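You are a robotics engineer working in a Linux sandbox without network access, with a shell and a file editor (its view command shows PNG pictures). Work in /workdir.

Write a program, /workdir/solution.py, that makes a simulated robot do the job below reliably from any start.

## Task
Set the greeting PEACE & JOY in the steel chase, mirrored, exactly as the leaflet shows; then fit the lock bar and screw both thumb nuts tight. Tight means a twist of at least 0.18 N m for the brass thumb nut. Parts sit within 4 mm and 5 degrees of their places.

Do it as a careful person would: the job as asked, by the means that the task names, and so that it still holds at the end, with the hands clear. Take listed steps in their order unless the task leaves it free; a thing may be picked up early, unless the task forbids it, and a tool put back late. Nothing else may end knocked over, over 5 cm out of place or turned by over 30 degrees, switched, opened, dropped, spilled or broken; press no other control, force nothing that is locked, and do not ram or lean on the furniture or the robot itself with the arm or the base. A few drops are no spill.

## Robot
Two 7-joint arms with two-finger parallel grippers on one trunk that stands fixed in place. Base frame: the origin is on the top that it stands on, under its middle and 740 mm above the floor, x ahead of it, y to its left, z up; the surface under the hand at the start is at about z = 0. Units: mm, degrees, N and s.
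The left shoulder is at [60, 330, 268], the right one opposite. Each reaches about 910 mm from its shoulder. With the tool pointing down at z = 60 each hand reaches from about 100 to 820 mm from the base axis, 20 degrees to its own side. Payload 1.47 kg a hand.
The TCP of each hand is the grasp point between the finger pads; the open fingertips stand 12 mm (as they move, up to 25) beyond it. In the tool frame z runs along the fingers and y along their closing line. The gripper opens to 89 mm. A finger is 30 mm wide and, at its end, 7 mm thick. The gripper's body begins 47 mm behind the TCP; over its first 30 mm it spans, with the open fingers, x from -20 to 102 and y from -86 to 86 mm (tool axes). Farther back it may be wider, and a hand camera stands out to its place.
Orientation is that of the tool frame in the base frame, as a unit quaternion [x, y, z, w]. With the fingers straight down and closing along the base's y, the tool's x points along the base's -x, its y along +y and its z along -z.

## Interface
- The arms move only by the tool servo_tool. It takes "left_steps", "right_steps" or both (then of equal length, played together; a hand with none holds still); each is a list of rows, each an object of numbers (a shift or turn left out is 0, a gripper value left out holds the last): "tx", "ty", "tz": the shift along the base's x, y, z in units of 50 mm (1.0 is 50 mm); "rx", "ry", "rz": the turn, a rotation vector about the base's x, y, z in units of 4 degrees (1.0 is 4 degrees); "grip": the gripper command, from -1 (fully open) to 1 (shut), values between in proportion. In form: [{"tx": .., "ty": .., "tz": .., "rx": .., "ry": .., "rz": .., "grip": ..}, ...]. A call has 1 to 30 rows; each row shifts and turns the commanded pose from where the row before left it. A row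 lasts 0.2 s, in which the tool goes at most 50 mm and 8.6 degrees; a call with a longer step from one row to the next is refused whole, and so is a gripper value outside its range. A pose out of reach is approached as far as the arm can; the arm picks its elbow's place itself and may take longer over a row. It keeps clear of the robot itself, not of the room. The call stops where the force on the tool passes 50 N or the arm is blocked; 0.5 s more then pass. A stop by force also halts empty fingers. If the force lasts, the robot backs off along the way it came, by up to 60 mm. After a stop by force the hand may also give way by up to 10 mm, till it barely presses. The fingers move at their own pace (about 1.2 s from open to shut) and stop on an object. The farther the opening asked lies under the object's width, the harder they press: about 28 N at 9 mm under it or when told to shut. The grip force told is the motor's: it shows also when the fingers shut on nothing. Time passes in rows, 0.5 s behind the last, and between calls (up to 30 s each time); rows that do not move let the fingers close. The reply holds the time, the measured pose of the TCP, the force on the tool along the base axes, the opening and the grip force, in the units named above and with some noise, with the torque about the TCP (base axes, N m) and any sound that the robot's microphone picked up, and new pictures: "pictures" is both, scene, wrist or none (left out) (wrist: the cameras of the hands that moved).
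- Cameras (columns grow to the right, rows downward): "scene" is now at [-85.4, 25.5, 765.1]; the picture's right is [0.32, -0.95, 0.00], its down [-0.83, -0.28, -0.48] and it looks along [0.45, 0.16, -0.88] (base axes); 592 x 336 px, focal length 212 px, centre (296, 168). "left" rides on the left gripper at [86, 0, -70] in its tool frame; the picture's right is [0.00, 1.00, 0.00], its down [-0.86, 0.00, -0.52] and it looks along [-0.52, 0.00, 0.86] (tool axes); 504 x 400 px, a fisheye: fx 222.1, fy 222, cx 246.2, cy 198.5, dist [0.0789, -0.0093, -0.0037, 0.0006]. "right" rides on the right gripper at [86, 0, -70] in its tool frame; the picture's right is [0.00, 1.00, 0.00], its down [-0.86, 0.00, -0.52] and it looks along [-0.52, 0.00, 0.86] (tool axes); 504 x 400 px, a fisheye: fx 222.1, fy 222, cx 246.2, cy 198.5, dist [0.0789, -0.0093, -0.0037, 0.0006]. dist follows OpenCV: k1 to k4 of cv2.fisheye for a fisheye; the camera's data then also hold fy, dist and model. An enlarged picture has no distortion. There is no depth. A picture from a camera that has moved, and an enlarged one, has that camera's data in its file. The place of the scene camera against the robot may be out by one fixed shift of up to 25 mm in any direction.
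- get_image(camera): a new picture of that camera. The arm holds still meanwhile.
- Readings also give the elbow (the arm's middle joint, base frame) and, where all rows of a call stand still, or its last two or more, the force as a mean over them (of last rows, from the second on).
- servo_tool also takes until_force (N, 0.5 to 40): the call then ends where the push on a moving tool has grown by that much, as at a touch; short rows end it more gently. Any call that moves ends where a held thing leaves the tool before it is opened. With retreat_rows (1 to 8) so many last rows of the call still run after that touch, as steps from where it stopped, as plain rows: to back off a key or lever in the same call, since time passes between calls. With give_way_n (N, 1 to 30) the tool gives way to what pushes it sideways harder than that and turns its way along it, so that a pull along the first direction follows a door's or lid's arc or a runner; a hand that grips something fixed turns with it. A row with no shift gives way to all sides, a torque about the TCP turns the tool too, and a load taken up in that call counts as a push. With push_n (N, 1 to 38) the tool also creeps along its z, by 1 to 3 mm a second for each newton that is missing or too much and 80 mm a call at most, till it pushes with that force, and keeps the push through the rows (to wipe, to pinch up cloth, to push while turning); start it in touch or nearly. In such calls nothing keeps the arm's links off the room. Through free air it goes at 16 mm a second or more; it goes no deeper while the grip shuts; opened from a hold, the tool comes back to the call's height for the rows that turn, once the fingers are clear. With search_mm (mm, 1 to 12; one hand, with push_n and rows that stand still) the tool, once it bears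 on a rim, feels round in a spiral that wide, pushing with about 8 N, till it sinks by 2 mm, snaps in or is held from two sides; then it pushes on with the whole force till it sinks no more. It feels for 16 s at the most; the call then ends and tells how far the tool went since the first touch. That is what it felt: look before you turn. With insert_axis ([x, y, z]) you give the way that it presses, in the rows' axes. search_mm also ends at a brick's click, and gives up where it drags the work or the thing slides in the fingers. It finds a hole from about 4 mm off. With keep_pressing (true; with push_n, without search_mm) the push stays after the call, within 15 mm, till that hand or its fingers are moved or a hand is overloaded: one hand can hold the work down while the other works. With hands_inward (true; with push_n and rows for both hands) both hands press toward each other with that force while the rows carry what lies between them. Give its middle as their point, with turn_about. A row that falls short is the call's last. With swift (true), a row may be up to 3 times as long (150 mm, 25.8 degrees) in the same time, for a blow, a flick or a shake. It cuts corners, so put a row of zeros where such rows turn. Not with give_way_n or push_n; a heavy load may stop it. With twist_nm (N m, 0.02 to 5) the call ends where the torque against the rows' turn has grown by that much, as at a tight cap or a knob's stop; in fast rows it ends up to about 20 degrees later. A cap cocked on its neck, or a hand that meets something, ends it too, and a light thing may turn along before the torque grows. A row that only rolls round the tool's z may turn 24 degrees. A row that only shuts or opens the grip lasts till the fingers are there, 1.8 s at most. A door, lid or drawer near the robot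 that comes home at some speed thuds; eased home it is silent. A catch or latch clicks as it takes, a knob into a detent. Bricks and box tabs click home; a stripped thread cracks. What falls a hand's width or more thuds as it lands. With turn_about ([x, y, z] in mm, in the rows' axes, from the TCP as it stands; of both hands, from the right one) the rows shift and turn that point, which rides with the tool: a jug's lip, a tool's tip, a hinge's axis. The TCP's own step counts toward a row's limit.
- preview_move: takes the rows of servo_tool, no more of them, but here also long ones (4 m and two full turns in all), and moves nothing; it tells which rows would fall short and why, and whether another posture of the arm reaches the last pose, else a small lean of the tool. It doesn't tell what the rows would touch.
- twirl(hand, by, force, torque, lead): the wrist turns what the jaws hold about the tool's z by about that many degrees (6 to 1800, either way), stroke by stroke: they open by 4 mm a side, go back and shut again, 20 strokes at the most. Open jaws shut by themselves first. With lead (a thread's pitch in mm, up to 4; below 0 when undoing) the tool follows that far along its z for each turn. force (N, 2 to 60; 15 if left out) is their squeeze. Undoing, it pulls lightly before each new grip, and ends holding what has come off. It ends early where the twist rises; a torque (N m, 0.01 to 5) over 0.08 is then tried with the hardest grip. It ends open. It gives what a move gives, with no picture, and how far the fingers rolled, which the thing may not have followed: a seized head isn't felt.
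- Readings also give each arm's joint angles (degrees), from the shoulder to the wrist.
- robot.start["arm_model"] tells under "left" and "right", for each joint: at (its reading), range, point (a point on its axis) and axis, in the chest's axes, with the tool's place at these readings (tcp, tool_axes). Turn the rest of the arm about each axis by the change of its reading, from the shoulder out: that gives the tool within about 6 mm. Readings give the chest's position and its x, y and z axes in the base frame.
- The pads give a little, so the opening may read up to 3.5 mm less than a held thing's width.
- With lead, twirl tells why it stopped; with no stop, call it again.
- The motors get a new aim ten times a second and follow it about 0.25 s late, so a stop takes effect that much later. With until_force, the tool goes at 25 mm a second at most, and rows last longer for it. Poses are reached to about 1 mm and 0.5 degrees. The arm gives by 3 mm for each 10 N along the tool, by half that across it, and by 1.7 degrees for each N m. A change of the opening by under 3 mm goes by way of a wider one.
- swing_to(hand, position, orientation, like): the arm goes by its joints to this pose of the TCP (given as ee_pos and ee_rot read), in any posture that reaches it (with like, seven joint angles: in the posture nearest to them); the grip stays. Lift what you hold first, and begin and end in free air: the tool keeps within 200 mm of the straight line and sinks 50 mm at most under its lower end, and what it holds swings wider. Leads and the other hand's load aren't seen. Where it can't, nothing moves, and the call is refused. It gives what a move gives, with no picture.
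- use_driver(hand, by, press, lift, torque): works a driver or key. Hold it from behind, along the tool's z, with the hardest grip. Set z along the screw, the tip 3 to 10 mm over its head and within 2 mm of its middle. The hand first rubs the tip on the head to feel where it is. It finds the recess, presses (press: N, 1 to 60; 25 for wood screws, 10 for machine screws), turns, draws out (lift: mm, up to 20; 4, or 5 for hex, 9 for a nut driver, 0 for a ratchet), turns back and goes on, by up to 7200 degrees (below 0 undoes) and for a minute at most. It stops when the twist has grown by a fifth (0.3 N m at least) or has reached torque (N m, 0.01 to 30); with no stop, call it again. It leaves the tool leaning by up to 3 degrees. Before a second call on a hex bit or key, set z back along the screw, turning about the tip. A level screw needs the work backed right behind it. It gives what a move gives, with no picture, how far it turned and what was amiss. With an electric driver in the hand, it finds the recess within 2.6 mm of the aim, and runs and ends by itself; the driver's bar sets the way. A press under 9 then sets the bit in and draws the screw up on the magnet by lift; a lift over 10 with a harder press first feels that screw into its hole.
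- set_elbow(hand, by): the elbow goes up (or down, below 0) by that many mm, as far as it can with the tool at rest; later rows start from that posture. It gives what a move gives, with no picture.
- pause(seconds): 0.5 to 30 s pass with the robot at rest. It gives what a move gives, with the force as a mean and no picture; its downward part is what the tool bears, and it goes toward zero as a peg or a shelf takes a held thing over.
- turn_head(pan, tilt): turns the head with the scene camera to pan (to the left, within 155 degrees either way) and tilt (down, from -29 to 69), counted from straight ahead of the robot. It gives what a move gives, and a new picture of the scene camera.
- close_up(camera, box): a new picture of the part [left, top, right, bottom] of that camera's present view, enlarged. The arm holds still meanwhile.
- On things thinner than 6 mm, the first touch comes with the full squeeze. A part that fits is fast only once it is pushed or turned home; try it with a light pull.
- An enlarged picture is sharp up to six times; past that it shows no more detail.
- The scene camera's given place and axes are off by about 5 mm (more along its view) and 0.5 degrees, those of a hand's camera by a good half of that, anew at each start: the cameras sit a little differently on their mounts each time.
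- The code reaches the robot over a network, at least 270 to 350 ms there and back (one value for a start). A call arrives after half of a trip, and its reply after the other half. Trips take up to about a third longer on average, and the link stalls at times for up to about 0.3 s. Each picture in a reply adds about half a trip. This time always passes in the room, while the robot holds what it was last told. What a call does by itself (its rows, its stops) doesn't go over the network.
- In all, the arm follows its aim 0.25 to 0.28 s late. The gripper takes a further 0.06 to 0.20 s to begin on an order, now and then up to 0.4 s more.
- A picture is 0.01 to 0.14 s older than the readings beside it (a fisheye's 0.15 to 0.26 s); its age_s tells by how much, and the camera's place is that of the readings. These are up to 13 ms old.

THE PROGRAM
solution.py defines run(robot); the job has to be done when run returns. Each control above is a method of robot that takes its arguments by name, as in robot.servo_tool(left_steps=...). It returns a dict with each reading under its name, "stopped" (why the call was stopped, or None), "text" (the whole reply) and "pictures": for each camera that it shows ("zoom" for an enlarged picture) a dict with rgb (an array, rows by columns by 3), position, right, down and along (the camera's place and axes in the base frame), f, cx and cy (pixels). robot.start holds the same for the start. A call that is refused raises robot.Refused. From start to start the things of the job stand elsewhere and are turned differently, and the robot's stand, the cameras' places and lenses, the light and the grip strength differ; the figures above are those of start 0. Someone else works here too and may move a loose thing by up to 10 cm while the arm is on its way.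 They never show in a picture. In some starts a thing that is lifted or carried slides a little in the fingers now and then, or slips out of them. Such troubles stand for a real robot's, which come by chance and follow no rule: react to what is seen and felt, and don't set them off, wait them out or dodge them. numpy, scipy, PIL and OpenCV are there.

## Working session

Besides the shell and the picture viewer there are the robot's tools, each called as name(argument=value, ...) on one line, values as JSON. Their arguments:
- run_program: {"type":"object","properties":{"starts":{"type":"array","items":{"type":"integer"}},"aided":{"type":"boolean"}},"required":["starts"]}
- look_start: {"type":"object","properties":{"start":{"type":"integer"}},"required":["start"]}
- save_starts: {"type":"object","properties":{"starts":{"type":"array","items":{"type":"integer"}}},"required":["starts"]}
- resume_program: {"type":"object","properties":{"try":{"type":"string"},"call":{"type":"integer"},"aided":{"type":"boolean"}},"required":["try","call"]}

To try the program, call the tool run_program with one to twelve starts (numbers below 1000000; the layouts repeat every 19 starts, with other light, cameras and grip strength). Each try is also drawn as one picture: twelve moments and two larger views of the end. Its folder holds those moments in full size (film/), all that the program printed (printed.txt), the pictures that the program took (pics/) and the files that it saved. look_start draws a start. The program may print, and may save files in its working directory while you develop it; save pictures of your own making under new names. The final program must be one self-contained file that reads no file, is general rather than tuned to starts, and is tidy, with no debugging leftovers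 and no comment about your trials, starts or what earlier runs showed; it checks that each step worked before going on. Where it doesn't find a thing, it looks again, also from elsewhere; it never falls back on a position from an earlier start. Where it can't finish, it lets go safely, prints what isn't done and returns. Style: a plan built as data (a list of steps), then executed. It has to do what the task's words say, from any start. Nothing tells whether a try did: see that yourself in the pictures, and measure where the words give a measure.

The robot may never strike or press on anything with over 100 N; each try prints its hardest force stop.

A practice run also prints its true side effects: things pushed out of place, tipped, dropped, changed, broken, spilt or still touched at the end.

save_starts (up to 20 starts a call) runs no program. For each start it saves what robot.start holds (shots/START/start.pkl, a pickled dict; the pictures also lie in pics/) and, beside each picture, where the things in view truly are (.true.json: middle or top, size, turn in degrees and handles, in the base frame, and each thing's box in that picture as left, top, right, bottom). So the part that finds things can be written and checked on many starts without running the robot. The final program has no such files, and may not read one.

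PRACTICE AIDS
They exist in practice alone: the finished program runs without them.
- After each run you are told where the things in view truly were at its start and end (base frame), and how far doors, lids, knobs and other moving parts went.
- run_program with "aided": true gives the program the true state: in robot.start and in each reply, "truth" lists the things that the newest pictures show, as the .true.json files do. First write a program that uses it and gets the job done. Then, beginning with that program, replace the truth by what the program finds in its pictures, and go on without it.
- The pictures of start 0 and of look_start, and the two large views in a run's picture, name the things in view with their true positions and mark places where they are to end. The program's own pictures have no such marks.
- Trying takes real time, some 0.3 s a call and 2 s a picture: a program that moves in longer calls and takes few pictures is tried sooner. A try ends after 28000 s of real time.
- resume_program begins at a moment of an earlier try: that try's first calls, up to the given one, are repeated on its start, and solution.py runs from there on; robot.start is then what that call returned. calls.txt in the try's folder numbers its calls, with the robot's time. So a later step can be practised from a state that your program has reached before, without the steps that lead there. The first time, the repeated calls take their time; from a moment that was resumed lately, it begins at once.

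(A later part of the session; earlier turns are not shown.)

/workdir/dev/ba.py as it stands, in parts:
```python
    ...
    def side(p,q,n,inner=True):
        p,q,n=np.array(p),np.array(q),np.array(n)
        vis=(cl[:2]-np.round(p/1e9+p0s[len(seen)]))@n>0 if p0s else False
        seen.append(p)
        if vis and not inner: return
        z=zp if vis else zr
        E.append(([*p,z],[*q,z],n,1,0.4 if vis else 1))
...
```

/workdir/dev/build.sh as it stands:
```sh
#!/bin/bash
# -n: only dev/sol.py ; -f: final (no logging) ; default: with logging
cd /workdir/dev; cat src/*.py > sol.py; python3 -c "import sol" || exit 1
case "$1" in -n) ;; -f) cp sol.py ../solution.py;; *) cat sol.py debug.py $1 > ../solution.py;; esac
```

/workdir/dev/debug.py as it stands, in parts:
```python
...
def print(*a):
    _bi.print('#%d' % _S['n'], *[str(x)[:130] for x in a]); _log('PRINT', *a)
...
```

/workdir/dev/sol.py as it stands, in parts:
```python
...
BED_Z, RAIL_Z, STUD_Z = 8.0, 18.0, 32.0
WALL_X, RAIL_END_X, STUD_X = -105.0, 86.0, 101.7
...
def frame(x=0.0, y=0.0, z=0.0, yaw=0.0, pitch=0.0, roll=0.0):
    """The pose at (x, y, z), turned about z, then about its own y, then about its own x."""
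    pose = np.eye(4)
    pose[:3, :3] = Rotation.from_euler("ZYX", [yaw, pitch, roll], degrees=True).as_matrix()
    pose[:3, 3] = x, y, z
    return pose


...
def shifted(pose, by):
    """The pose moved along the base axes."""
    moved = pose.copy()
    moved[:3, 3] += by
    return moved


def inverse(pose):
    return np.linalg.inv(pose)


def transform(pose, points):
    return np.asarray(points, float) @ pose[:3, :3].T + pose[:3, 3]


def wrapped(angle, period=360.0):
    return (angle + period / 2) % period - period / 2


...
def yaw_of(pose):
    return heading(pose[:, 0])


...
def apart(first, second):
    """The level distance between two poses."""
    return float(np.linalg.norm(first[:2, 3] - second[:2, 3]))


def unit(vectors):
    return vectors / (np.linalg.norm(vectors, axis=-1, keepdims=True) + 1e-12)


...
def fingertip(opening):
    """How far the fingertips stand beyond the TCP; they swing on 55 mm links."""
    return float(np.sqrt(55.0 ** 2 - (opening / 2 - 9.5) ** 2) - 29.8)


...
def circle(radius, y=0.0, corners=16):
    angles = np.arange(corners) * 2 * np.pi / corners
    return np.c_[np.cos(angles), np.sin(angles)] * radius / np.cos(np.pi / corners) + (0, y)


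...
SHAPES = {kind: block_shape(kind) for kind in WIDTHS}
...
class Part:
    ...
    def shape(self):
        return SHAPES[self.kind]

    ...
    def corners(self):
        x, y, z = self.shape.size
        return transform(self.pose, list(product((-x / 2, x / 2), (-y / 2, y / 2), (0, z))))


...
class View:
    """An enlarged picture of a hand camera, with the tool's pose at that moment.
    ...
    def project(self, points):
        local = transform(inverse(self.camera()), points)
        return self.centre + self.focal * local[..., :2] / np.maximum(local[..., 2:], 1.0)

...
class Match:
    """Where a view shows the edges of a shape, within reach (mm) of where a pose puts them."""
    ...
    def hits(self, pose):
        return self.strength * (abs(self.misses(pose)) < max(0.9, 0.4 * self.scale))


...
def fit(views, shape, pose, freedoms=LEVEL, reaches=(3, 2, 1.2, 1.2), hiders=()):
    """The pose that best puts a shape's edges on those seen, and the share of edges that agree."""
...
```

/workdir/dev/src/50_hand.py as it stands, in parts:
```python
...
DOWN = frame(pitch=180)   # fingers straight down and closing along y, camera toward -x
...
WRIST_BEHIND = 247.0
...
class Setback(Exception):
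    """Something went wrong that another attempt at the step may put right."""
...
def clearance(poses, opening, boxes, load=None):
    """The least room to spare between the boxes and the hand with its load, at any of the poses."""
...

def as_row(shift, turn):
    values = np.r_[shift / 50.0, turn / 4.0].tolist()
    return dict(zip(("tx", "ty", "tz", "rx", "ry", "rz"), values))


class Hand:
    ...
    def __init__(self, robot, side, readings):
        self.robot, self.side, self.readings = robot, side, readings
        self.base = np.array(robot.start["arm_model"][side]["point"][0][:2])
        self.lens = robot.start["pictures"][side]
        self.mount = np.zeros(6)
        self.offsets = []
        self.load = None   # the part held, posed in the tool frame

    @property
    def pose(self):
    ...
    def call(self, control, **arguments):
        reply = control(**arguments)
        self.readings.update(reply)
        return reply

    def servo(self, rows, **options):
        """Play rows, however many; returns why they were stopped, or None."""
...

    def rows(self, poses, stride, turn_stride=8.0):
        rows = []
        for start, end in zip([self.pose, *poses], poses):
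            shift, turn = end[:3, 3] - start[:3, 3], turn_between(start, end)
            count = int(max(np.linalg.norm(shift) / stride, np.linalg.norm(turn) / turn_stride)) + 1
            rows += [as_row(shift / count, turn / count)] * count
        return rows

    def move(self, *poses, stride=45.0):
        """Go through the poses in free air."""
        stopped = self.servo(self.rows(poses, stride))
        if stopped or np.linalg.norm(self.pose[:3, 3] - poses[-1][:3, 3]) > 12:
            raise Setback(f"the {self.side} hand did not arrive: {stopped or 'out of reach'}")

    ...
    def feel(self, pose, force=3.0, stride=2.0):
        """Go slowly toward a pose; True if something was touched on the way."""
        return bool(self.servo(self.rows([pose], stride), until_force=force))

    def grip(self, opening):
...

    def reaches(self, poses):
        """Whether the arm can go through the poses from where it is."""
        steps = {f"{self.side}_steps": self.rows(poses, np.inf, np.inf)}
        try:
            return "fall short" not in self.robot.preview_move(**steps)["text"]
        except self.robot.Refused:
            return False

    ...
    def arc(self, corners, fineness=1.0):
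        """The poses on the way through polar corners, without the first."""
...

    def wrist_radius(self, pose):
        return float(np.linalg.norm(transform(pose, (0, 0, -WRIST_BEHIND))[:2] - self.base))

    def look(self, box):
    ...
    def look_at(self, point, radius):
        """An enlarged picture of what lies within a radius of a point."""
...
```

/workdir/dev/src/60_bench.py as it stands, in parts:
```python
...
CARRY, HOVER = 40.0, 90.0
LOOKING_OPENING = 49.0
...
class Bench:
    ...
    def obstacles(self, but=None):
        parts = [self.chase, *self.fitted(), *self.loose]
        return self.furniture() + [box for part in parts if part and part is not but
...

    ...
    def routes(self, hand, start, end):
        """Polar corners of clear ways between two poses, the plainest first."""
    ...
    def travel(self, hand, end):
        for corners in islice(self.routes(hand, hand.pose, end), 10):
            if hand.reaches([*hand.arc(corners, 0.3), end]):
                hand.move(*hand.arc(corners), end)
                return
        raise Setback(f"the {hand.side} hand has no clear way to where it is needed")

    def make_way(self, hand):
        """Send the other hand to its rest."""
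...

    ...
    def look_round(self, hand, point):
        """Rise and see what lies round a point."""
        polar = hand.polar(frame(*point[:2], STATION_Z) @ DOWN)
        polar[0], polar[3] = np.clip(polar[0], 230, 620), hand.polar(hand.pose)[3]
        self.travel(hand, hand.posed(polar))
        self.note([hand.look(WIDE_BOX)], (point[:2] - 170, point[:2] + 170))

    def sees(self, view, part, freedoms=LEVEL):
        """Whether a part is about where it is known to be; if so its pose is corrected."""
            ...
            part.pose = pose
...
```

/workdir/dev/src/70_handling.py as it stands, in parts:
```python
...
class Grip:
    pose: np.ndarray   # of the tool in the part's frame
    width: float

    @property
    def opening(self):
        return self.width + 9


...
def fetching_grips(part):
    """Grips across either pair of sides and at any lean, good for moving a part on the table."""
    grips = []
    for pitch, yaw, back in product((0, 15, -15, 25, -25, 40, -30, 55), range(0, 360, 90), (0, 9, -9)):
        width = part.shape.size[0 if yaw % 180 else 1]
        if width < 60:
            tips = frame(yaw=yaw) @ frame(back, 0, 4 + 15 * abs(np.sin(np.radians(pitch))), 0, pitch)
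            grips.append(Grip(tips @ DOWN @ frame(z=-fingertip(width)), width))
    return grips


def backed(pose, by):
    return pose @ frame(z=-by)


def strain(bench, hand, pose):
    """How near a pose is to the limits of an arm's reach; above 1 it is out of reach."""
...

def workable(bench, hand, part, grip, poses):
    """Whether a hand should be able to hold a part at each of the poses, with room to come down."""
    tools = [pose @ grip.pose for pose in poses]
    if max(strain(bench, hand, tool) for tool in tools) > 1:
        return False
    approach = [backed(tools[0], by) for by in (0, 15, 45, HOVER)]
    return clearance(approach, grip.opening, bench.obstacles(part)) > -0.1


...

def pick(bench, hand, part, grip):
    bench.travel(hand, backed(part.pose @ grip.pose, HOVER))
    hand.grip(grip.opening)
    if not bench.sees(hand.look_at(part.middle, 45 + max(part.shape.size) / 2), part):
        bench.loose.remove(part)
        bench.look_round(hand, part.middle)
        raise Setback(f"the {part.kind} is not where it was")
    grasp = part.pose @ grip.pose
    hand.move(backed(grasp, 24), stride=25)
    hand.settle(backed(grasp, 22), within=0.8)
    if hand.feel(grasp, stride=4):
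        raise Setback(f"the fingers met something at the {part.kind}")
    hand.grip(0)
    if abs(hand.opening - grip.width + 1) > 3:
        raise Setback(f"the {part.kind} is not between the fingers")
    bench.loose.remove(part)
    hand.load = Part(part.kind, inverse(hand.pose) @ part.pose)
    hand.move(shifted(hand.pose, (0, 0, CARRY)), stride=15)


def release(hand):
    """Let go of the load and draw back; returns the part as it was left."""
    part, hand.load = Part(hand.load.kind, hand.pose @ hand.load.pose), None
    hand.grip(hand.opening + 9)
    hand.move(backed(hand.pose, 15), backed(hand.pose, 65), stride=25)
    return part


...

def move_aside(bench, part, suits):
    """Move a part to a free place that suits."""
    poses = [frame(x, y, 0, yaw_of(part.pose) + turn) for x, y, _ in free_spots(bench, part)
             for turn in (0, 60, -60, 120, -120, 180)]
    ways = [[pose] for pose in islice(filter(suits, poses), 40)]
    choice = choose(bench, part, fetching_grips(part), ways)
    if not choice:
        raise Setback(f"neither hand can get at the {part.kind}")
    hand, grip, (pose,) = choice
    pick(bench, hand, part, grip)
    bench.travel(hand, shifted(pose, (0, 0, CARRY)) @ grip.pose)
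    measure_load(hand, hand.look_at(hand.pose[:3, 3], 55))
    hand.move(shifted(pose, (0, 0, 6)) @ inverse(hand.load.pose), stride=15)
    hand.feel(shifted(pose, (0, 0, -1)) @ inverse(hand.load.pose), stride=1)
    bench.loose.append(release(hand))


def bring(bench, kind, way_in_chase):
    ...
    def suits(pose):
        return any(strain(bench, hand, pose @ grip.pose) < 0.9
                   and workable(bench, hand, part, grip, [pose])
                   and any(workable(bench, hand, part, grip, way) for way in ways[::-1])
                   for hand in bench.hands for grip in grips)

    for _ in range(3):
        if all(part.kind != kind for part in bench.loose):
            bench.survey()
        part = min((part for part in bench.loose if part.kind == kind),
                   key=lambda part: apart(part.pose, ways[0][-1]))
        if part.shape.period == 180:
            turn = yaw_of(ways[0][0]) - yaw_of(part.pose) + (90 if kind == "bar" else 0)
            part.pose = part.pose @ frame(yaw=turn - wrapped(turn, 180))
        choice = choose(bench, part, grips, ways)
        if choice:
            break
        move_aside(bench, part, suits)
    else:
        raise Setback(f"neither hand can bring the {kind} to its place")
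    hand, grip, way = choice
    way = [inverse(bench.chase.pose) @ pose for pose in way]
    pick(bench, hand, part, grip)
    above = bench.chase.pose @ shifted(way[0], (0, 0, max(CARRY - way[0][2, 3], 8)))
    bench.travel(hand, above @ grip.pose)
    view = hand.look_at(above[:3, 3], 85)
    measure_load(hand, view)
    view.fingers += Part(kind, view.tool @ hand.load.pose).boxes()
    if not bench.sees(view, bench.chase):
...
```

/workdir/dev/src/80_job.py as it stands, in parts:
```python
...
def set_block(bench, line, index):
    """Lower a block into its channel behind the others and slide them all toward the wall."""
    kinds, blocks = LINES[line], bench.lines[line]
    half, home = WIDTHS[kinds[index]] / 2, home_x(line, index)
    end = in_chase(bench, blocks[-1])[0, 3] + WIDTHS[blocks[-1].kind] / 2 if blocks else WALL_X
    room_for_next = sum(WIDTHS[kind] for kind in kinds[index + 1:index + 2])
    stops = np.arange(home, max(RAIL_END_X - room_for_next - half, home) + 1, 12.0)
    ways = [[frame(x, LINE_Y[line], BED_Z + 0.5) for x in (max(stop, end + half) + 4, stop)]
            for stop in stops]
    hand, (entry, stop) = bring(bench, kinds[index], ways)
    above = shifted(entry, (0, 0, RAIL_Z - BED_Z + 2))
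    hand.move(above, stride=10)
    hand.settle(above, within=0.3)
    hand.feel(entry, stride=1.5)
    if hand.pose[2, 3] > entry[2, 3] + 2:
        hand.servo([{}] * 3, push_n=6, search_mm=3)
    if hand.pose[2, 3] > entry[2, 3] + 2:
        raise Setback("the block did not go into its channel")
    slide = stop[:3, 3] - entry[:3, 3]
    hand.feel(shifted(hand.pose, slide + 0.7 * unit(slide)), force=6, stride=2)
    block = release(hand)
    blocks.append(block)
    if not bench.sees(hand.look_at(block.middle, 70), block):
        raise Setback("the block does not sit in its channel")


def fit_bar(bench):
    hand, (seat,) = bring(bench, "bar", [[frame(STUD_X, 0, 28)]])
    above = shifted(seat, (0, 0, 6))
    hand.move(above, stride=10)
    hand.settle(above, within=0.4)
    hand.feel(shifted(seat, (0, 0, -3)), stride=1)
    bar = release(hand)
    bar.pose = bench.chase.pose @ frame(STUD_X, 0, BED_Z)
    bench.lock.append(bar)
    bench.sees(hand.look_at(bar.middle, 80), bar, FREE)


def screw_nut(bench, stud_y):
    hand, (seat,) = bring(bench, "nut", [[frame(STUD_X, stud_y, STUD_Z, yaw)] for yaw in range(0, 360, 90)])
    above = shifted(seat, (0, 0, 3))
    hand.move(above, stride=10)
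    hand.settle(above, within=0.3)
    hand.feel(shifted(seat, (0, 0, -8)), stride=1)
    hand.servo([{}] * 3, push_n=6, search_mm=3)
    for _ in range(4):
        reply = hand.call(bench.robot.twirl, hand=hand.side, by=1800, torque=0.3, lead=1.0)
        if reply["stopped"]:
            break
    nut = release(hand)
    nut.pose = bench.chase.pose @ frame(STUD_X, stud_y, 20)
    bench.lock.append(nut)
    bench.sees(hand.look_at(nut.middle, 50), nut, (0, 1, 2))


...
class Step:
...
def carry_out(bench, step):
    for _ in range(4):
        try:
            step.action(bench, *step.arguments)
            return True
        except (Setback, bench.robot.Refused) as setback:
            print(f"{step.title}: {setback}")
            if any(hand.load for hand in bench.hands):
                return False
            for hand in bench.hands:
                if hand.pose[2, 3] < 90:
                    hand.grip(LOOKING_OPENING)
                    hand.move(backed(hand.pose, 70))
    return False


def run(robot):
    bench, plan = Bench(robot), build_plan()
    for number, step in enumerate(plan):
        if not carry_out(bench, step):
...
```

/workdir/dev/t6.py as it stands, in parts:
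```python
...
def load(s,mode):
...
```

```bash
cd /workdir && awk '/== elbow/{p=1} p' runs/008_start1/out.txt | cut -c1-230
```

```text
== elbow cpu 13
#43 t68 L travel.move [14] (269.1 529.3 118.5|-86.0 14.9 -0.2)  w 48.9 F [0.6, -0.4, 0.4] J3 -17  
   elbow [-56.7, 300.2, 537.7] [-22.1, -33.5, -17.0, 167.5, -34.0, 41.7, 82.0]
#44 t69 L carry_out.elbow_test [200] (268.8 529.5 118.2|-86.1 14.9 -0.2)  w 48.9 F [0.1, 0.4, 0.2] J3 -17  left hand out of reach, approached as far as the arm can: row 1
   elbow [-56.7, 300.2, 537.7] [-22.2, -33.5, -17.0, 167.6, -34.1, 41.6, 81.9]
#46 t71 L travel.move [3] (265.3 553.4 70.1|-86.1 14.9 -0.2)  w 48.9 F [0.2, 0.2, -0.6] J3 -20  
   elbow [9.0, 325.1, 561.4] [-27.4, -18.9, -19.9, 167.4, -42.1, 26.4, 84.5]
#47 t72 L carry_out.elbow_test [200] (265.6 553.4 70.4|-86.1 14.9 -0.1)  w 48.9 F [1.0, -0.5, -0.8] J3 -20  left hand out of reach, approached as far as the arm can: row 1
   elbow [9.0, 325.1, 561.4] [-27.4, -19.0, -19.9, 167.4, -42.1, 26.4, 84.5]
#49 t77 L travel.move [17] (272.6 527.8 71.7|152.9 15.1 0.3)  w 48.9 F [-0.2, -0.8, -1.0] J3 -73  
   elbow [-118.8, 406.8, 493.2] [8.2, -42.1, -73.1, 164.8, -43.4, 37.7, -50.2]
#50 t79 L carry_out.elbow_test [200] (271.8 527.6 72.0|153.2 15.1 0.2)  w 48.9 F [0.1, 0.0, 0.2] J3 -25  left hand out of reach, approached as far as the arm can: row 1
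   elbow [-3.2, 322.5, 557.4] [-27.9, -20.8, -24.9, 167.4, 12.9, 29.2, -89.5]
#52 t81 L travel.move [8] (275.0 266.8 74.5|110.9 0.0 -0.2)  w 48.9 F [0.2, 0.1, -0.3] J3 15  
   elbow [-77.1, 329.7, 534.1] [5.5, -36.9, 15.2, 176.3, 14.0, 40.4, -62.0]
#53 t83 L carry_out.elbow_test [200] (275.3 267.0 74.6|110.9 0.1 -0.1)  w 48.9 F [-0.6, 0.5, -0.8] J3 15  left hand out of reach, approached as far as the arm can: row 1
   elbow [-77.1, 329.7, 534.1] [5.5, -36.8, 15.1, 176.2, 14.1, 40.3, -62.2]
#55 t88 L travel.move [24] (271.0 288.9 74.1|-68.9 0.0 0.0)  w 48.9 F [-0.5, -1.1, 0.4] J3 36  
   elbow [-103.1, 256.5, 510.7] [-14.4, -44.2, 36.1, 176.5, 34.1, 47.0, 99.4]
#56 t90 L carry_out.elbow_test [200] (270.9 288.8 73.9|-69.0 0.0 -0.2)  w 48.9 F [0.1, -0.1, -1.0] J3 18  left hand out of reach, approached as far as the arm can: row 1
   elbow [-93.0, 307.2, 524.3] [-1.6, -40.3, 18.4, 177.7, 17.6, 42.5, 110.5]
#58 t93 L travel.move [6] (156.6 169.0 76.1|-86.1 0.2 0.1)  w 48.9 F [-1.2, -0.2, 0.3] J3 -34  
   elbow [54.2, 548.8, 468.6] [80.8, -55.5, -34.4, 181.0, -35.0, 54.9, 175.5]
#59 t94 L carry_out.elbow_test [200] (156.8 169.0 76.2|-86.1 0.2 0.1)  w 48.9 F [-0.5, -0.4, -0.7] J3 -34  left hand out of reach, approached as far as the arm can: row 1
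   elbow [51.8, 549.9, 472.2] [80.8, -55.4, -34.4, 181.0, -34.9, 54.9, 175.4]
#61 t98 L travel.move [13] (298.0 496.6 229.1|-144.8 -0.3 -0.1)  w 48.9 F [-0.2, -0.2, 0.0] J3 -51  
   elbow [-83.9, 587.4, 323.5] [52.9, -85.3, -51.2, 141.9, -55.0, 109.0, 57.6]
#62 t100 L carry_out.elbow_test [200] (297.9 496.6 229.5|-144.8 -0.3 -0.3)  w 48.9 F [-0.1, -0.9, -0.8] J3 -28  
   elbow [-95.7, 349.2, 519.2] [-1.4, -41.3, -27.9, 147.8, -19.3, 71.4, 18.5]
== bar cpu 14
#66 t105 L travel.move [16] (390.6 342.3 116.2|100.9 0.0 0.4)  w 48.9 F [0.1, -0.3, -0.1] J3 -44  
#67 t106 L pick.grip [1] (390.4 342.4 116.2|100.9 0.1 0.3)  w 36.6 F [-0.9, 0.4, 0.5] J3 -44  
   v68 sees ['bar'] (389.7 343.5 0.0|10.8 0.0 0.0) d (-0.5 0.4 0.0|-0.0 0.0 0.0) a 0.95 
#69 t108 L pick.move [3] (389.7 344.0 52.4|100.9 -0.1 0.2)  w 36.6 F [-0.2, -0.3, 0.2] J3 -51  
#70 t109 L settle.move [1] (390.0 343.4 48.2|100.8 0.2 -0.5)  w 36.6 F [1.5, 0.9, 0.4] J3 -52  
#71 t111 L pick.feel [6, 3.0] (389.4 343.1 36.3|100.9 -0.3 -0.4)  w 36.6 F [-1.0, -0.7, 2.1] J3 -52 STOP stopped in row 5 (left hand): touch 
PRINT bar: the fingers met something at the bar
#72 t113 L carry_out.grip [1] (389.5 343.1 36.3|100.9 -0.1 0.2)  w 48.7 F [-0.3, 0.3, -0.2] J3 -53  
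#73 t114 L carry_out.move [2] (390.0 342.9 106.1|100.7 -0.2 -0.0)  w 48.7 F [-0.4, 1.2, -0.4] J3 -45  
#77 t116 L travel.move [2] (389.8 344.4 117.7|100.9 0.0 0.0)  w 48.7 F [-0.3, 0.1, -0.3] J3 -44  
#78 t117 L pick.grip [1] (389.8 344.4 117.7|100.9 0.0 0.0)  w 36.6 F [-0.2, -0.3, 0.1] J3 -44  
   v79 sees ['bar'] (390.5 343.7 0.0|12.2 0.0 0.0) d (0.8 0.1 0.0|1.3 0.0 0.0) a 0.16 
#81 t120 L travel.move [4] (389.1 343.8 228.6|100.9 0.0 0.0)  w 36.6 F [0.4, 0.0, 0.0] J3 -36  
PRINT bar: the bar is not where it was
#86 t124 L travel.move [5] (437.4 282.9 117.2|102.2 0.0 0.0)  w 36.6 F [-0.8, 0.2, -0.1] J3 -42  
#87 t125 L pick.grip [1] (437.3 283.0 117.2|102.2 0.1 -0.1)  w 36.6 F [0.2, 0.4, -0.4] J3 -42  
   v88 sees ['bar'] (437.1 283.7 0.0|12.3 0.0 0.0) d (0.2 0.3 0.0|0.0 0.0 0.0) a 0.96 
#89 t127 L pick.move [3] (437.5 283.3 51.6|102.2 0.0 0.0)  w 36.6 F [-0.1, -0.6, 0.5] J3 -42  
#90 t128 L settle.move [1] (437.1 284.2 48.9|102.2 0.1 -0.1)  w 36.6 F [-0.7, -0.6, -0.4] J3 -42  
#91 t130 L pick.feel [6, 3.0] (436.5 283.9 27.1|102.2 0.0 0.0)  w 36.6 F [-0.2, -0.3, 0.5] J3 -39  
#92 t132 L pick.grip [1] (436.7 283.9 27.4|102.7 0.1 -0.1)  w 28.0 F [0.1, -0.8, 1.9] J3 -39  
#93 t133 L pick.move [3] (436.5 284.1 67.0|102.7 0.1 -0.1) load (61.2 184.0 39.6|81.1 0.0 0.0) w 24.9 F [0.1, 0.1, -0.2] J3 -43  
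#95 t134 L travel.move [12] (436.5 283.9 66.7|102.7 0.1 -0.1) load (61.3 183.9 39.3|81.1 0.0 0.0) w 0.2 F [0.0, -0.7, -0.3] J3 -42 STOP stopped in row 1 (left hand): the held thing left the tool 
PRINT bar: the left hand did not arrive: stopped in row 1 (left hand): the held thing left the tool; the commanded pose is now the measured one
PRINT Not done: bar; n1; n2
```

```bash
cd /workdir/dev
python3 - <<'EOF'
p='src/50_hand.py'; s=open(p).read()
s=s.replace('''    def wrist_radius(self, pose):
        return float(np.linalg.norm(transform(pose, (0, 0, -WRIST_BEHIND))[:2] - self.base))
''','''    def wrist(self, pose):
        return transform(pose, (0, 0, -WRIST_BEHIND))[:2] - self.base

    def wrist_radius(self, pose):
        return float(np.linalg.norm(self.wrist(pose)))

    def raise_elbow(self):
        """Bring the elbow back over the arm if it has swung out to a side."""
        x, y = unit(self.wrist(self.pose))
        if abs((self.readings[f"{self.side}_elbow"][:2] - self.base) @ (-y, x)) > 70:
            self.call(self.robot.set_elbow, hand=self.side, by=200)
''')
s=s.replace('''    def move(self, *poses, stride=45.0):
        """Go through the poses in free air."""
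        stopped = self.servo(self.rows(poses, stride))
''','''    def check_load(self):
        if self.load and self.opening < self.load_width - 5:
            raise Setback(f"the {self.load.kind} slipped out of the fingers")

    def move(self, *poses, stride=48.0):
        """Go through the poses in free air."""
        stopped = self.servo(self.rows(poses, stride))
        self.check_load()
''')
s=s.replace('''        return bool(self.servo(self.rows([pose], stride), until_force=force))
''','''        stopped = self.servo(self.rows([pose], stride), until_force=force)
        self.check_load()
        return bool(stopped)
''')
s=s.replace("turn_stride=8.0","turn_stride=8.5")
s=s.replace("posed in the tool frame\n","posed in the tool frame\n        self.load_width = 0.0\n")
open(p,'w').write(s)

p='src/60_bench.py'; s=open(p).read()
s=s.replace('''                hand.move(*hand.arc(corners), end)
                return
''','''                poses = np.array(hand.arc(corners) or [end])
                for stretch in np.array_split(poses, np.ceil(len(poses) / 8)):
                    hand.move(*stretch)
                    hand.raise_elbow()
                return
''')
open(p,'w').write(s)

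p='src/70_handling.py'; s=open(p).read()
s=s.replace('''    width: float

''','''    width: float
    awkwardness: float = 0.0

''')
s=s.replace('''            grips.append(Grip(tips @ DOWN @ frame(z=-fingertip(width)), width))
''','''            awkwardness = abs(pitch) / 20 + abs(back) / 15
            grips.append(Grip(tips @ DOWN @ frame(z=-fingertip(width)), width, awkwardness))
''')
a=s.index('def workable'); b=s.index('def pick')
s=s[:a]+'''def effort(bench, hand, part, grip, poses):
    """How hard it is for a hand to come down to a part's poses; infinite if it cannot."""
    tools = [pose @ grip.pose for pose in poses]
    worst = max(strain(bench, hand, tool) for tool in tools)
    if worst > 1:
        return np.inf
    approach = [backed(tools[0], by) for by in (0, 15, 45, HOVER)]
    room = clearance(approach, grip.opening, bench.obstacles(part))
    return worst + max(4 - room, 0) / 10 if room > -0.1 else np.inf


def choose(bench, parts, grips, ways):
    """One of the parts, a hand, a grip and the first way (poses for the part) they can manage."""
    holds = [(effort(bench, hand, part, grip, [part.pose]) + grip.awkwardness, part, hand, grip)
             for part, hand, grip in product(parts, bench.hands, grips)]
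    for cost, part, hand, grip in sorted(holds, key=lambda hold: hold[0]):
        if cost == np.inf:
            break
        grasp = part.pose @ grip.pose
        lifted = shifted(grasp, (0, 0, CARRY))
        for way in islice((way for way in ways if effort(bench, hand, part, grip, way) < np.inf), 12):
            bench.make_way(hand)
            there = next(bench.routes(hand, hand.pose, backed(grasp, HOVER)), None)
            picking = there and [*hand.arc(there, 0.2), grasp, lifted]
            if not (picking and hand.reaches(picking)):
                break
            tools = [pose @ grip.pose for pose in way]
            onward = next(bench.routes(hand, lifted, shifted(tools[0], (0, 0, CARRY))), None)
            if onward and hand.reaches([*picking, *hand.arc(onward, 0.2), *tools]):
                return part, hand, grip, way
    return None


def confirm(bench, hand, part):
    """Make sure that a loose part is still where it was seen; else look for it and start over."""
    if not bench.sees(hand.look_at(part.middle, 40 + max(part.shape.size) / 2), part):
        bench.loose.remove(part)
        bench.look_round(hand, part.middle)
        raise Setback(f"the {part.kind} is not where it was")


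'''+s[b:]
s=s.replace('''    if not bench.sees(hand.look_at(part.middle, 45 + max(part.shape.size) / 2), part):
        bench.loose.remove(part)
        bench.look_round(hand, part.middle)
        raise Setback(f"the {part.kind} is not where it was")
''','''    confirm(bench, hand, part)
''')
s=s.replace('''    if hand.feel(grasp, stride=4):
        raise Setback(f"the fingers met something at the {part.kind}")
''','''    touched = hand.feel(grasp, stride=4)
    confirm(bench, hand, part)
    if touched and hand.pose[2, 3] > grasp[2, 3] + 2:
        bench.look_round(hand, part.middle)
        raise Setback(f"the fingers met something beside the {part.kind}")
''')
s=s.replace('''    hand.load = Part(part.kind, inverse(hand.pose) @ part.pose)
''','''    hand.load, hand.load_width = Part(part.kind, inverse(hand.pose) @ part.pose), hand.opening
''')
s=s.replace('''def release(hand):
    """Let go of the load and draw back; returns the part as it was left."""
    part, hand.load = Part(hand.load.kind, hand.pose @ hand.load.pose), None
''','''def release(hand, floor):
    """Let go of the load and draw back; returns the part as it should now stand."""
    pose = hand.pose @ hand.load.pose
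    part, hand.load = Part(hand.load.kind, frame(*pose[:2, 3], floor, yaw_of(pose))), None
''')
s=s.replace("choose(bench, part, fetching_grips(part), ways)","choose(bench, [part], fetching_grips(part), ways)")
s=s.replace("hand, grip, (pose,) = choice","_, hand, grip, (pose,) = choice")
s=s.replace("bench.loose.append(release(hand))","bench.loose.append(release(hand, 0))")
s=s.replace('''                   and workable(bench, hand, part, grip, [pose])
                   and any(workable(bench, hand, part, grip, way) for way in ways[::-1])
''','''                   and effort(bench, hand, parts[0], grip, [pose]) < 0.95
                   and effort(bench, hand, parts[0], grip, ways[-1]) < np.inf
''')
s=s.replace('''        part = min((part for part in bench.loose if part.kind == kind),
                   key=lambda part: apart(part.pose, ways[0][-1]))
        if part.shape.period == 180:
            turn = yaw_of(ways[0][0]) - yaw_of(part.pose) + (90 if kind == "bar" else 0)
            part.pose = part.pose @ frame(yaw=turn - wrapped(turn, 180))
        choice = choose(bench, part, grips, ways)
''','''        parts = [part for part in bench.loose if part.kind == kind]
        for part in parts:
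            if part.shape.period == 180:
                turn = yaw_of(ways[0][0]) - yaw_of(part.pose) + (90 if kind == "bar" else 0)
                part.pose = part.pose @ frame(yaw=turn - wrapped(turn, 180))
        choice = choose(bench, parts, grips, ways)
''')
s=s.replace("move_aside(bench, part, suits)\n    else","move_aside(bench, parts[0], suits)\n    else")
s=s.replace("    hand, grip, way = choice","    part, hand, grip, way = choice")
s=s.replace('''def backed(pose, by):
    return pose @ frame(z=-by)


''','')
open(p,'w').write(s)

p='src/50_hand.py'; s=open(p).read()
s=s.replace('''def as_row''','''def backed(pose, by):
    return pose @ frame(z=-by)


def as_row''')
s=s.replace('''    def reaches(self''','''    def draw_back(self):
        """Leave the things on the table the way the fingers came."""
        if self.pose[2, 3] < 80:
            self.move(backed(self.pose, 15), shifted(backed(self.pose, 40), (0, 0, 25)), stride=25)

    def reaches(self''')
open(p,'w').write(s)
p='src/70_handling.py'; s=open(p).read()
s=s.replace("    hand.move(backed(hand.pose, 15), backed(hand.pose, 65), stride=25)\n","    hand.draw_back()\n")
open(p,'w').write(s)
p='src/60_bench.py'; s=open(p).read()
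s=s.replace('''round a point."""
''','''round a point."""
        hand.draw_back()
        hand.grip(LOOKING_OPENING)
''')
open(p,'w').write(s)

p='src/80_job.py'; s=open(p).read()
s=s.replace("block = release(hand)","block = release(hand, BED_Z)").replace("bar = release(hand)","bar = release(hand, BED_Z)").replace("nut = release(hand)","nut = release(hand, 20)")
s=s.replace('''    stops = np.arange(home, max(RAIL_END_X - room_for_next - half, home) + 1, 12.0)
''','''    spare = RAIL_END_X + 4 - room_for_next - half - home if room_for_next else 0
    stops = home + np.linspace(0, spare, int(np.ceil(spare / 15)) + 1)
''')
s=s.replace('''            if any(hand.load for hand in bench.hands):
                return False
            for hand in bench.hands:
                if hand.pose[2, 3] < 90:
                    hand.grip(LOOKING_OPENING)
                    hand.move(backed(hand.pose, 70))
''','''            for hand in bench.hands:
                if hand.load and hand.opening < hand.load_width - 5:
                    hand.load = None
                    bench.look_round(hand, hand.pose[:3, 3])
                elif hand.load:
                    return False
                elif hand.pose[2, 3] < 80:
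                    hand.grip(LOOKING_OPENING)
                    hand.draw_back()
''')
open(p,'w').write(s)
EOF
cat > x1.py <<'EOF'

def build_plan():
    return [Step("find", Bench.survey), Step("bar", fit_bar), Step("n1", screw_nut, (40,)), Step("n2", screw_nut, (-40,))]
EOF
./build.sh x1.py
```

```text
(no output)
```

run_program(starts=[1], aided=true)

```text
start 1: the program ran to its end; ended at 513 s after 153 calls; force stops 0; side effects: none; picture: runs/009_start1/film.png
truly, at the start (base frame, mm): steel type chase middle [242.0, 274.0, 16.0], turned -69.0 degrees; red star type middle [202.0, 12.0, 12.0], turned -109.0 degrees; letter e type middle [159.0, 448.0, 12.0], turned -87.0 degrees; letter c type middle [442.0, 43.0, 12.0], turned -75.0 degrees; letter a type middle [343.0, 559.0, 12.0], turned -107.0 degrees; letter e type middle [404.0, 104.0, 12.0], turned -117.0 degrees; letter p type middle [290.0, 452.0, 12.0], turned -75.0 degrees; red star type middle [359.0, 452.0, 12.0], turned -93.0 degrees; grey spacer middle [423.0, 451.0, 10.0], turned -61.0 degrees; green tree type middle [362.0, 45.0, 12.0], turned -82.0 degrees; letter y type middle [266.0, 561.0, 12.0], turned -86.0 degrees; letter o type middle [162.0, 99.0, 12.0], turned -103.0 degrees; letter j type middle [174.0, 514.0, 12.0], turned -80.0 degrees; ampersand type middle [274.0, 66.0, 12.0], turned -84.0 degrees; grey spacer middle [343.0, 100.0, 10.0], turned -64.0 degrees; alloy lock bar middle [390.0, 344.0, 6.0], turned 11.0 degrees
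truly, at the end (base frame, mm): steel type chase middle [242.0, 275.0, 16.0], turned -69.0 degrees; red star type middle [202.0, 12.0, 12.0], turned -109.0 degrees; letter e type middle [159.0, 448.0, 12.0], turned -87.0 degrees; letter c type middle [442.0, 43.0, 12.0], turned -75.0 degrees; letter a type middle [343.0, 559.0, 12.0], turned -107.0 degrees; letter e type middle [404.0, 104.0, 12.0], turned -117.0 degrees; letter p type middle [290.0, 452.0, 12.0], turned -75.0 degrees; red star type middle [359.0, 452.0, 12.0], turned -93.0 degrees; grey spacer middle [423.0, 451.0, 10.0], turned -61.0 degrees; green tree type middle [362.0, 45.0, 12.0], turned -82.0 degrees; letter y type middle [266.0, 561.0, 12.0], turned -86.0 degrees; letter o type middle [162.0, 99.0, 12.0], turned -103.0 degrees; letter j type middle [174.0, 514.0, 12.0], turned -80.0 degrees; ampersand type middle [274.0, 66.0, 12.0], turned -84.0 degrees; grey spacer middle [343.0, 100.0, 10.0], turned -64.0 degrees; alloy lock bar middle [279.0, 180.0, 14.0], turned -70.0 degrees
#70 bar: the bar is not where it was
#153 Done.
```

```bash
cd /workdir && awk '/== bar/{p=1} p' runs/009_start1/out.txt | grep -v "travel\.\|pick.move\|settle" | cut -c1-420 | tail -n +9
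```

```text
#75 t101 L pick.grip [1] (434.7 304.4 118.4|100.0 -0.2 0.5)  w 36.6 F [0.7, 0.3, 0.8] J3 -9  
   v76 sees ['bar'] (435.0 306.7 0.0|10.4 0.0 0.0) d (0.6 0.3 0.0|0.1 0.0 0.0) a 0.90 
#79 t106 L pick.feel [6, 3.0] (435.6 306.5 27.4|100.0 -0.3 -0.0)  w 36.6 F [0.1, -0.1, 0.8] J3 -9  
   v80 sees ['bar'] (435.1 306.8 0.0|10.3 0.0 0.0) d (0.2 0.1 0.0|-0.0 0.0 0.0) a 0.92 
#81 t108 L pick.grip [1] (435.4 306.5 27.3|100.0 -0.3 -0.0)  w 27.8 F [0.0, -0.2, -0.1] J3 -9  
   v86 measure_load ['bar'] (279.9 181.9 37.7|-68.5 11.2 0.8) d (-1.5 0.9 -2.2|-0.1 10.9 1.1) a 0.69 in chase (99.2 0.6 37.7|0.2 11.2 0.8)
   v86 sees ['chase'] (242.7 274.3 0.0|-68.7 0.0 0.0) d (-0.4 -0.6 0.0|0.0 0.0 0.0) a 1.00 
#87 t115 L fit_bar.move [2] (277.5 182.5 64.4|21.2 0.6 -10.9) load (102.0 -0.1 35.1|0.2 0.1 0.1) w 27.8 F [0.3, 0.2, -1.5] J3 -10  
#91 t119 L fit_bar.feel [10, 3.0] (277.6 183.0 64.0|20.8 1.1 -11.1) load (101.7 -0.1 34.7|-0.2 -0.2 -0.4) w 27.8 F [-0.7, 0.5, 1.4] J3 -11 STOP stopped in row 2 (left hand): touch 
#92 t120 L release.grip [1] (276.5 182.4 64.0|20.8 1.1 -11.1)  w 36.6 F [0.5, 0.1, -0.1] J3 -11  
#93 t122 L draw_back.move [3] (275.0 190.1 128.5|21.0 1.0 -11.3)  w 36.6 F [-0.8, 0.1, -0.6] J3 -8  
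   v94 sees ['bar'] (279.8 180.9 6.7|-69.5 0.3 -0.2) d (-1.2 0.7 -1.3|-0.8 0.3 -0.2) a 0.95 in chase (100.5 0.7 6.7|-0.8 0.3 -0.2)
== n1 cpu 17
#101 t132 L pick.grip [1] (382.6 167.3 128.9|179.7 0.1 -0.0)  w 34.6 F [0.5, -0.6, -0.1] J3 33  
   v102 sees ['nut'] (383.0 167.0 0.0|0.0 0.0 0.0) d (-0.9 0.4 0.0|0.0 0.0 0.0) a 0.82 
#106 t138 L pick.feel [6, 3.0] (382.9 167.2 38.4|179.9 -0.1 -0.5)  w 34.6 F [0.4, 0.2, -0.3] J3 34  
   v107 sees ['nut'] (382.8 167.1 0.0|0.0 0.0 0.0) d (-0.2 0.1 0.0|0.0 0.0 0.0) a 0.94 
#108 t139 L pick.grip [1] (382.9 167.2 38.6|-180.0 -0.1 -0.5)  w 25.7 F [0.4, -0.4, -1.2] J3 34  
   v113 measure_load ['nut'] (316.9 194.7 40.4|-68.6 0.9 -0.7) d (-1.2 0.3 -0.6|-0.0 1.2 -0.4) a 0.93 in chase (101.1 40.3 40.4|0.1 0.9 -0.7)
   v113 sees ['chase'] (242.8 273.4 0.0|-68.4 0.0 0.0) d (0.9 -0.3 0.0|0.3 0.0 0.0) a 0.90 
#114 t146 L screw_nut.move [1] (317.0 193.3 74.0|111.4 1.0 -0.7) load (101.2 39.9 34.8|-0.1 0.0 -0.2) w 25.7 F [-0.5, 0.7, -1.0] J3 24  
#118 t151 L screw_nut.feel [12, 3.0] (318.1 192.6 70.7|111.9 1.0 -0.8) load (102.2 40.8 31.5|0.4 0.1 -0.1) w 25.7 F [-0.2, 0.0, 0.3] J3 24 STOP stopped in row 6 (left hand): touch 
#119 t156 L carry_out.screw_nut [3, 6, 3] (316.2 195.0 64.5|111.8 1.5 -0.5) load (99.6 39.6 25.3|0.2 -0.4 -0.4) w 25.7 F [1.0, -0.4, 0.5] J3 24 STOP stopped in row 3 (left hand): it sank and bears again, or is held from two sides the left tool went since the first touch: [-2.2, 2.3, -6.3]
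#120 t220 L carry_out.screw_nut [1800, 0.3, 1.0] (316.5 194.6 61.8|-49.0 -1.4 -0.4) load (102.5 40.3 22.6|-160.6 2.5 -0.5) w 40.0 F [-0.4, -0.2, 0.5] J3 -58  fingers rolled: 1060.0 | strokes: 7
#121 t282 L carry_out.screw_nut [1800, 0.3, 1.0] (316.3 195.1 59.7|-49.8 -1.2 -0.6) load (101.8 40.0 20.5|-161.4 2.2 -0.3) w 40.0 F [1.0, -0.9, 0.4] J3 -59  fingers rolled: 900.0 | strokes: 6
#122 t318 L carry_out.screw_nut [1800, 0.3, 1.0] (316.6 195.1 58.9|105.8 1.5 0.6) load (99.6 39.3 19.7|-5.8 -0.4 -1.5) w 39.5 F [0.0, 0.1, -0.8] J3 -23 STOP the twist at the wrist rose to the torque asked for fingers rolled: 247.0 | strokes: 4
#123 t319 L release.grip [1] (316.6 195.1 58.9|105.8 1.5 0.6)  w 48.5 F [0.2, 0.3, 0.5] J3 -23  
#124 t321 L draw_back.move [3] (316.6 197.2 124.9|105.8 1.7 0.5)  w 48.5 F [0.4, 0.0, -0.2] J3 -19  
   v125 sees ['nut'] (316.4 194.5 20.1|-68.4 0.0 0.0) d (-1.4 -0.5 0.1|-0.0 0.0 0.0) a 0.85 in chase (100.3 39.5 20.1|-0.0 0.0 0.0)
== n2 cpu 17
#130 t325 L pick.grip [1] (391.2 239.7 128.6|90.0 -0.2 -0.1)  w 34.4 F [0.4, 0.1, 0.3] J3 -30  
   v131 sees ['nut'] (390.7 241.3 0.0|0.0 0.0 0.0) d (-0.6 1.1 0.0|0.0 0.0 0.0) a 0.86 
#134 t330 L pick.feel [6, 3.0] (390.6 241.4 39.8|90.0 0.1 0.1)  w 34.4 F [0.4, -0.3, 0.3] J3 -33  
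   v135 sees ['nut'] (390.4 241.6 0.0|0.0 0.0 0.0) d (-0.3 0.3 0.0|0.0 0.0 0.0) a 0.92 
#136 t332 L pick.grip [1] (390.9 241.4 40.1|90.0 -0.1 -0.2)  w 23.9 F [-0.7, -0.1, -0.2] J3 -33  
   v141 measure_load ['nut'] (244.1 164.2 38.8|-68.5 0.6 1.4) d (0.6 0.6 -0.6|-0.0 0.4 1.2) a 0.95 in chase (102.0 -38.9 38.8|-0.1 0.6 1.4)
   v141 sees ['chase'] (242.7 273.7 0.0|-68.7 0.0 0.0) d (-0.3 0.0 0.0|-0.2 0.0 0.0) a 1.00 
#142 t340 L screw_nut.move [1] (242.4 164.3 76.0|21.0 1.2 -0.6) load (102.1 -40.1 35.3|-0.4 0.0 -0.1) w 23.9 F [-0.9, 0.2, -1.5] J3 -21  
#146 t346 L screw_nut.feel [12, 3.0] (242.1 164.9 72.1|21.0 1.2 -0.6) load (101.4 -40.2 31.4|-0.4 0.0 -0.1) w 23.9 F [-0.6, 0.0, 0.8] J3 -21 STOP stopped in row 7 (left hand): touch 
#147 t349 L carry_out.screw_nut [3, 6, 3] (242.7 166.2 66.0|21.6 1.1 -0.7) load (100.5 -39.1 25.3|0.2 -0.1 0.0) w 23.9 F [0.6, 0.2, 0.5] J3 -21 STOP stopped in row 3 (left hand): it sank and bears again, or is held from two sides the left tool went since the first touch: [0.4, 1.5, -6.1]
#148 t411 L carry_out.screw_nut [1800, 0.3, 1.0] (241.4 166.0 62.0|-59.2 0.3 -0.7) load (100.5 -40.6 21.3|-80.6 -0.0 0.8) w 37.5 F [-0.2, 0.2, 0.3] J3 -41  fingers rolled: 980.0 | strokes: 6
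#149 t473 L carry_out.screw_nut [1800, 0.3, 1.0] (241.5 165.6 58.7|-59.8 0.5 0.2) load (100.6 -40.1 18.0|-81.2 0.9 0.6) w 37.5 F [0.5, -0.1, -0.1] J3 -40  fingers rolled: 900.0 | strokes: 6
#150 t510 L carry_out.screw_nut [1800, 0.3, 1.0] (241.4 165.0 57.5|34.7 -0.6 0.4) load (100.0 -39.6 16.8|13.4 1.0 1.7) w 37.5 F [-0.5, 0.1, 0.2] J3 -15 STOP the twist at the wrist rose to the torque asked for fingers rolled: 299.0 | strokes: 4
#151 t511 L release.grip [1] (241.4 165.0 57.4|34.7 -0.6 0.4)  w 46.3 F [-0.6, -0.4, 0.4] J3 -15  
#152 t513 L draw_back.move [3] (240.6 164.9 122.2|34.7 -0.6 0.3)  w 46.3 F [0.1, -0.6, -0.3] J3 -13  
   v153 sees ['nut'] (242.4 166.2 19.8|-68.7 0.0 0.0) d (-1.7 0.6 -0.2|0.0 0.0 0.0) a 0.80 in chase (100.0 -39.4 19.8|0.0 0.0 0.0)
PRINT Done.
```

```bash
cd /workdir/dev
cat > vw.py <<'EOF'
import sol,pickle,glob
from sol import *
np.set_printoptions(suppress=True,linewidth=200,precision=2)
_C={}
def allv(run):
    if run not in _C: _C[run]=pickle.load(open(glob.glob(f'/workdir/runs/{run}')[0]+'/views.pkl','rb'))
    return _C[run]
def mk(d):
    v=View(dict(rgb=cv2.imdecode(d['jpg'],1),f=d['f'],cx=d['c'][0],cy=d['c'][1]),d['tool'],d['opening'],d['mount']); v.d=d; v.n=d['n']; return v
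def V(run,n): return mk([d for d in allv(run) if d['n']==n][0])
def P(T,tool=False):
    e=Rotation.from_matrix((T@DOWN if tool else T)[:3,:3]).as_euler('ZYX',degrees=True); return '(%.1f %.1f %.1f|%.1f %.1f %.1f)'%(*T[:3,3],*e)
def draw(v,items=(),size=600,hiders=(),crop=False):
    z=size/504; c0=np.array([252.,252.])
    ms=[(Match(v,SHAPES[k],q,1.2,[*v.fingers,*hiders]),q) for k,q in items]
    if crop and ms:
        px=v.project(Part(*items[0]).corners()); c0=(px.min(0)+px.max(0))/2; z=size/(np.ptp(px,axis=0).max()*1.5)
    im=cv2.warpAffine(v.rgb[...,::-1],np.array([[z,0,size/2-z*c0[0]],[0,z,size/2-z*c0[1]]]),(size,size),flags=cv2.INTER_CUBIC).clip(0,255).astype(np.uint8)
    for m,q in ms:
        if len(m.points):
            for u,hh in zip(v.project(transform(q,m.points)),m.hits(q)): cv2.circle(im,tuple(((u-c0)*z+size/2).round().astype(int).tolist()),1,(0,int(255*hh),int(255*(1-hh))),-1)
    return im
def show(ims,cols=3,out='/workdir/dev/a.png'):
    ims=list(ims)
    while len(ims)%cols and len(ims)>cols: ims.append(np.zeros_like(ims[0]))
    cv2.imwrite(out,np.vstack([np.hstack(ims[i:i+cols]) for i in range(0,len(ims),cols)]))
EOF
python3 - <<'EOF'
from vw import *
v=V('009*',86); k,g=v.d['load']; p0=v.tool@g
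p1,a=fit([v],SHAPES[k],p0,(0,1,2,3,5)); print(P(inverse(p0)@p1),a)
w=V('009*',141); 
show([draw(v,[(k,p0)]),draw(v,[(k,p1)]),draw(w,[('nut',w.tool@w.d['load'][1])])])
EOF
```

```text
(0.4 1.6 -2.3|-0.5 0.0 2.9) 0.5928602872336136
```

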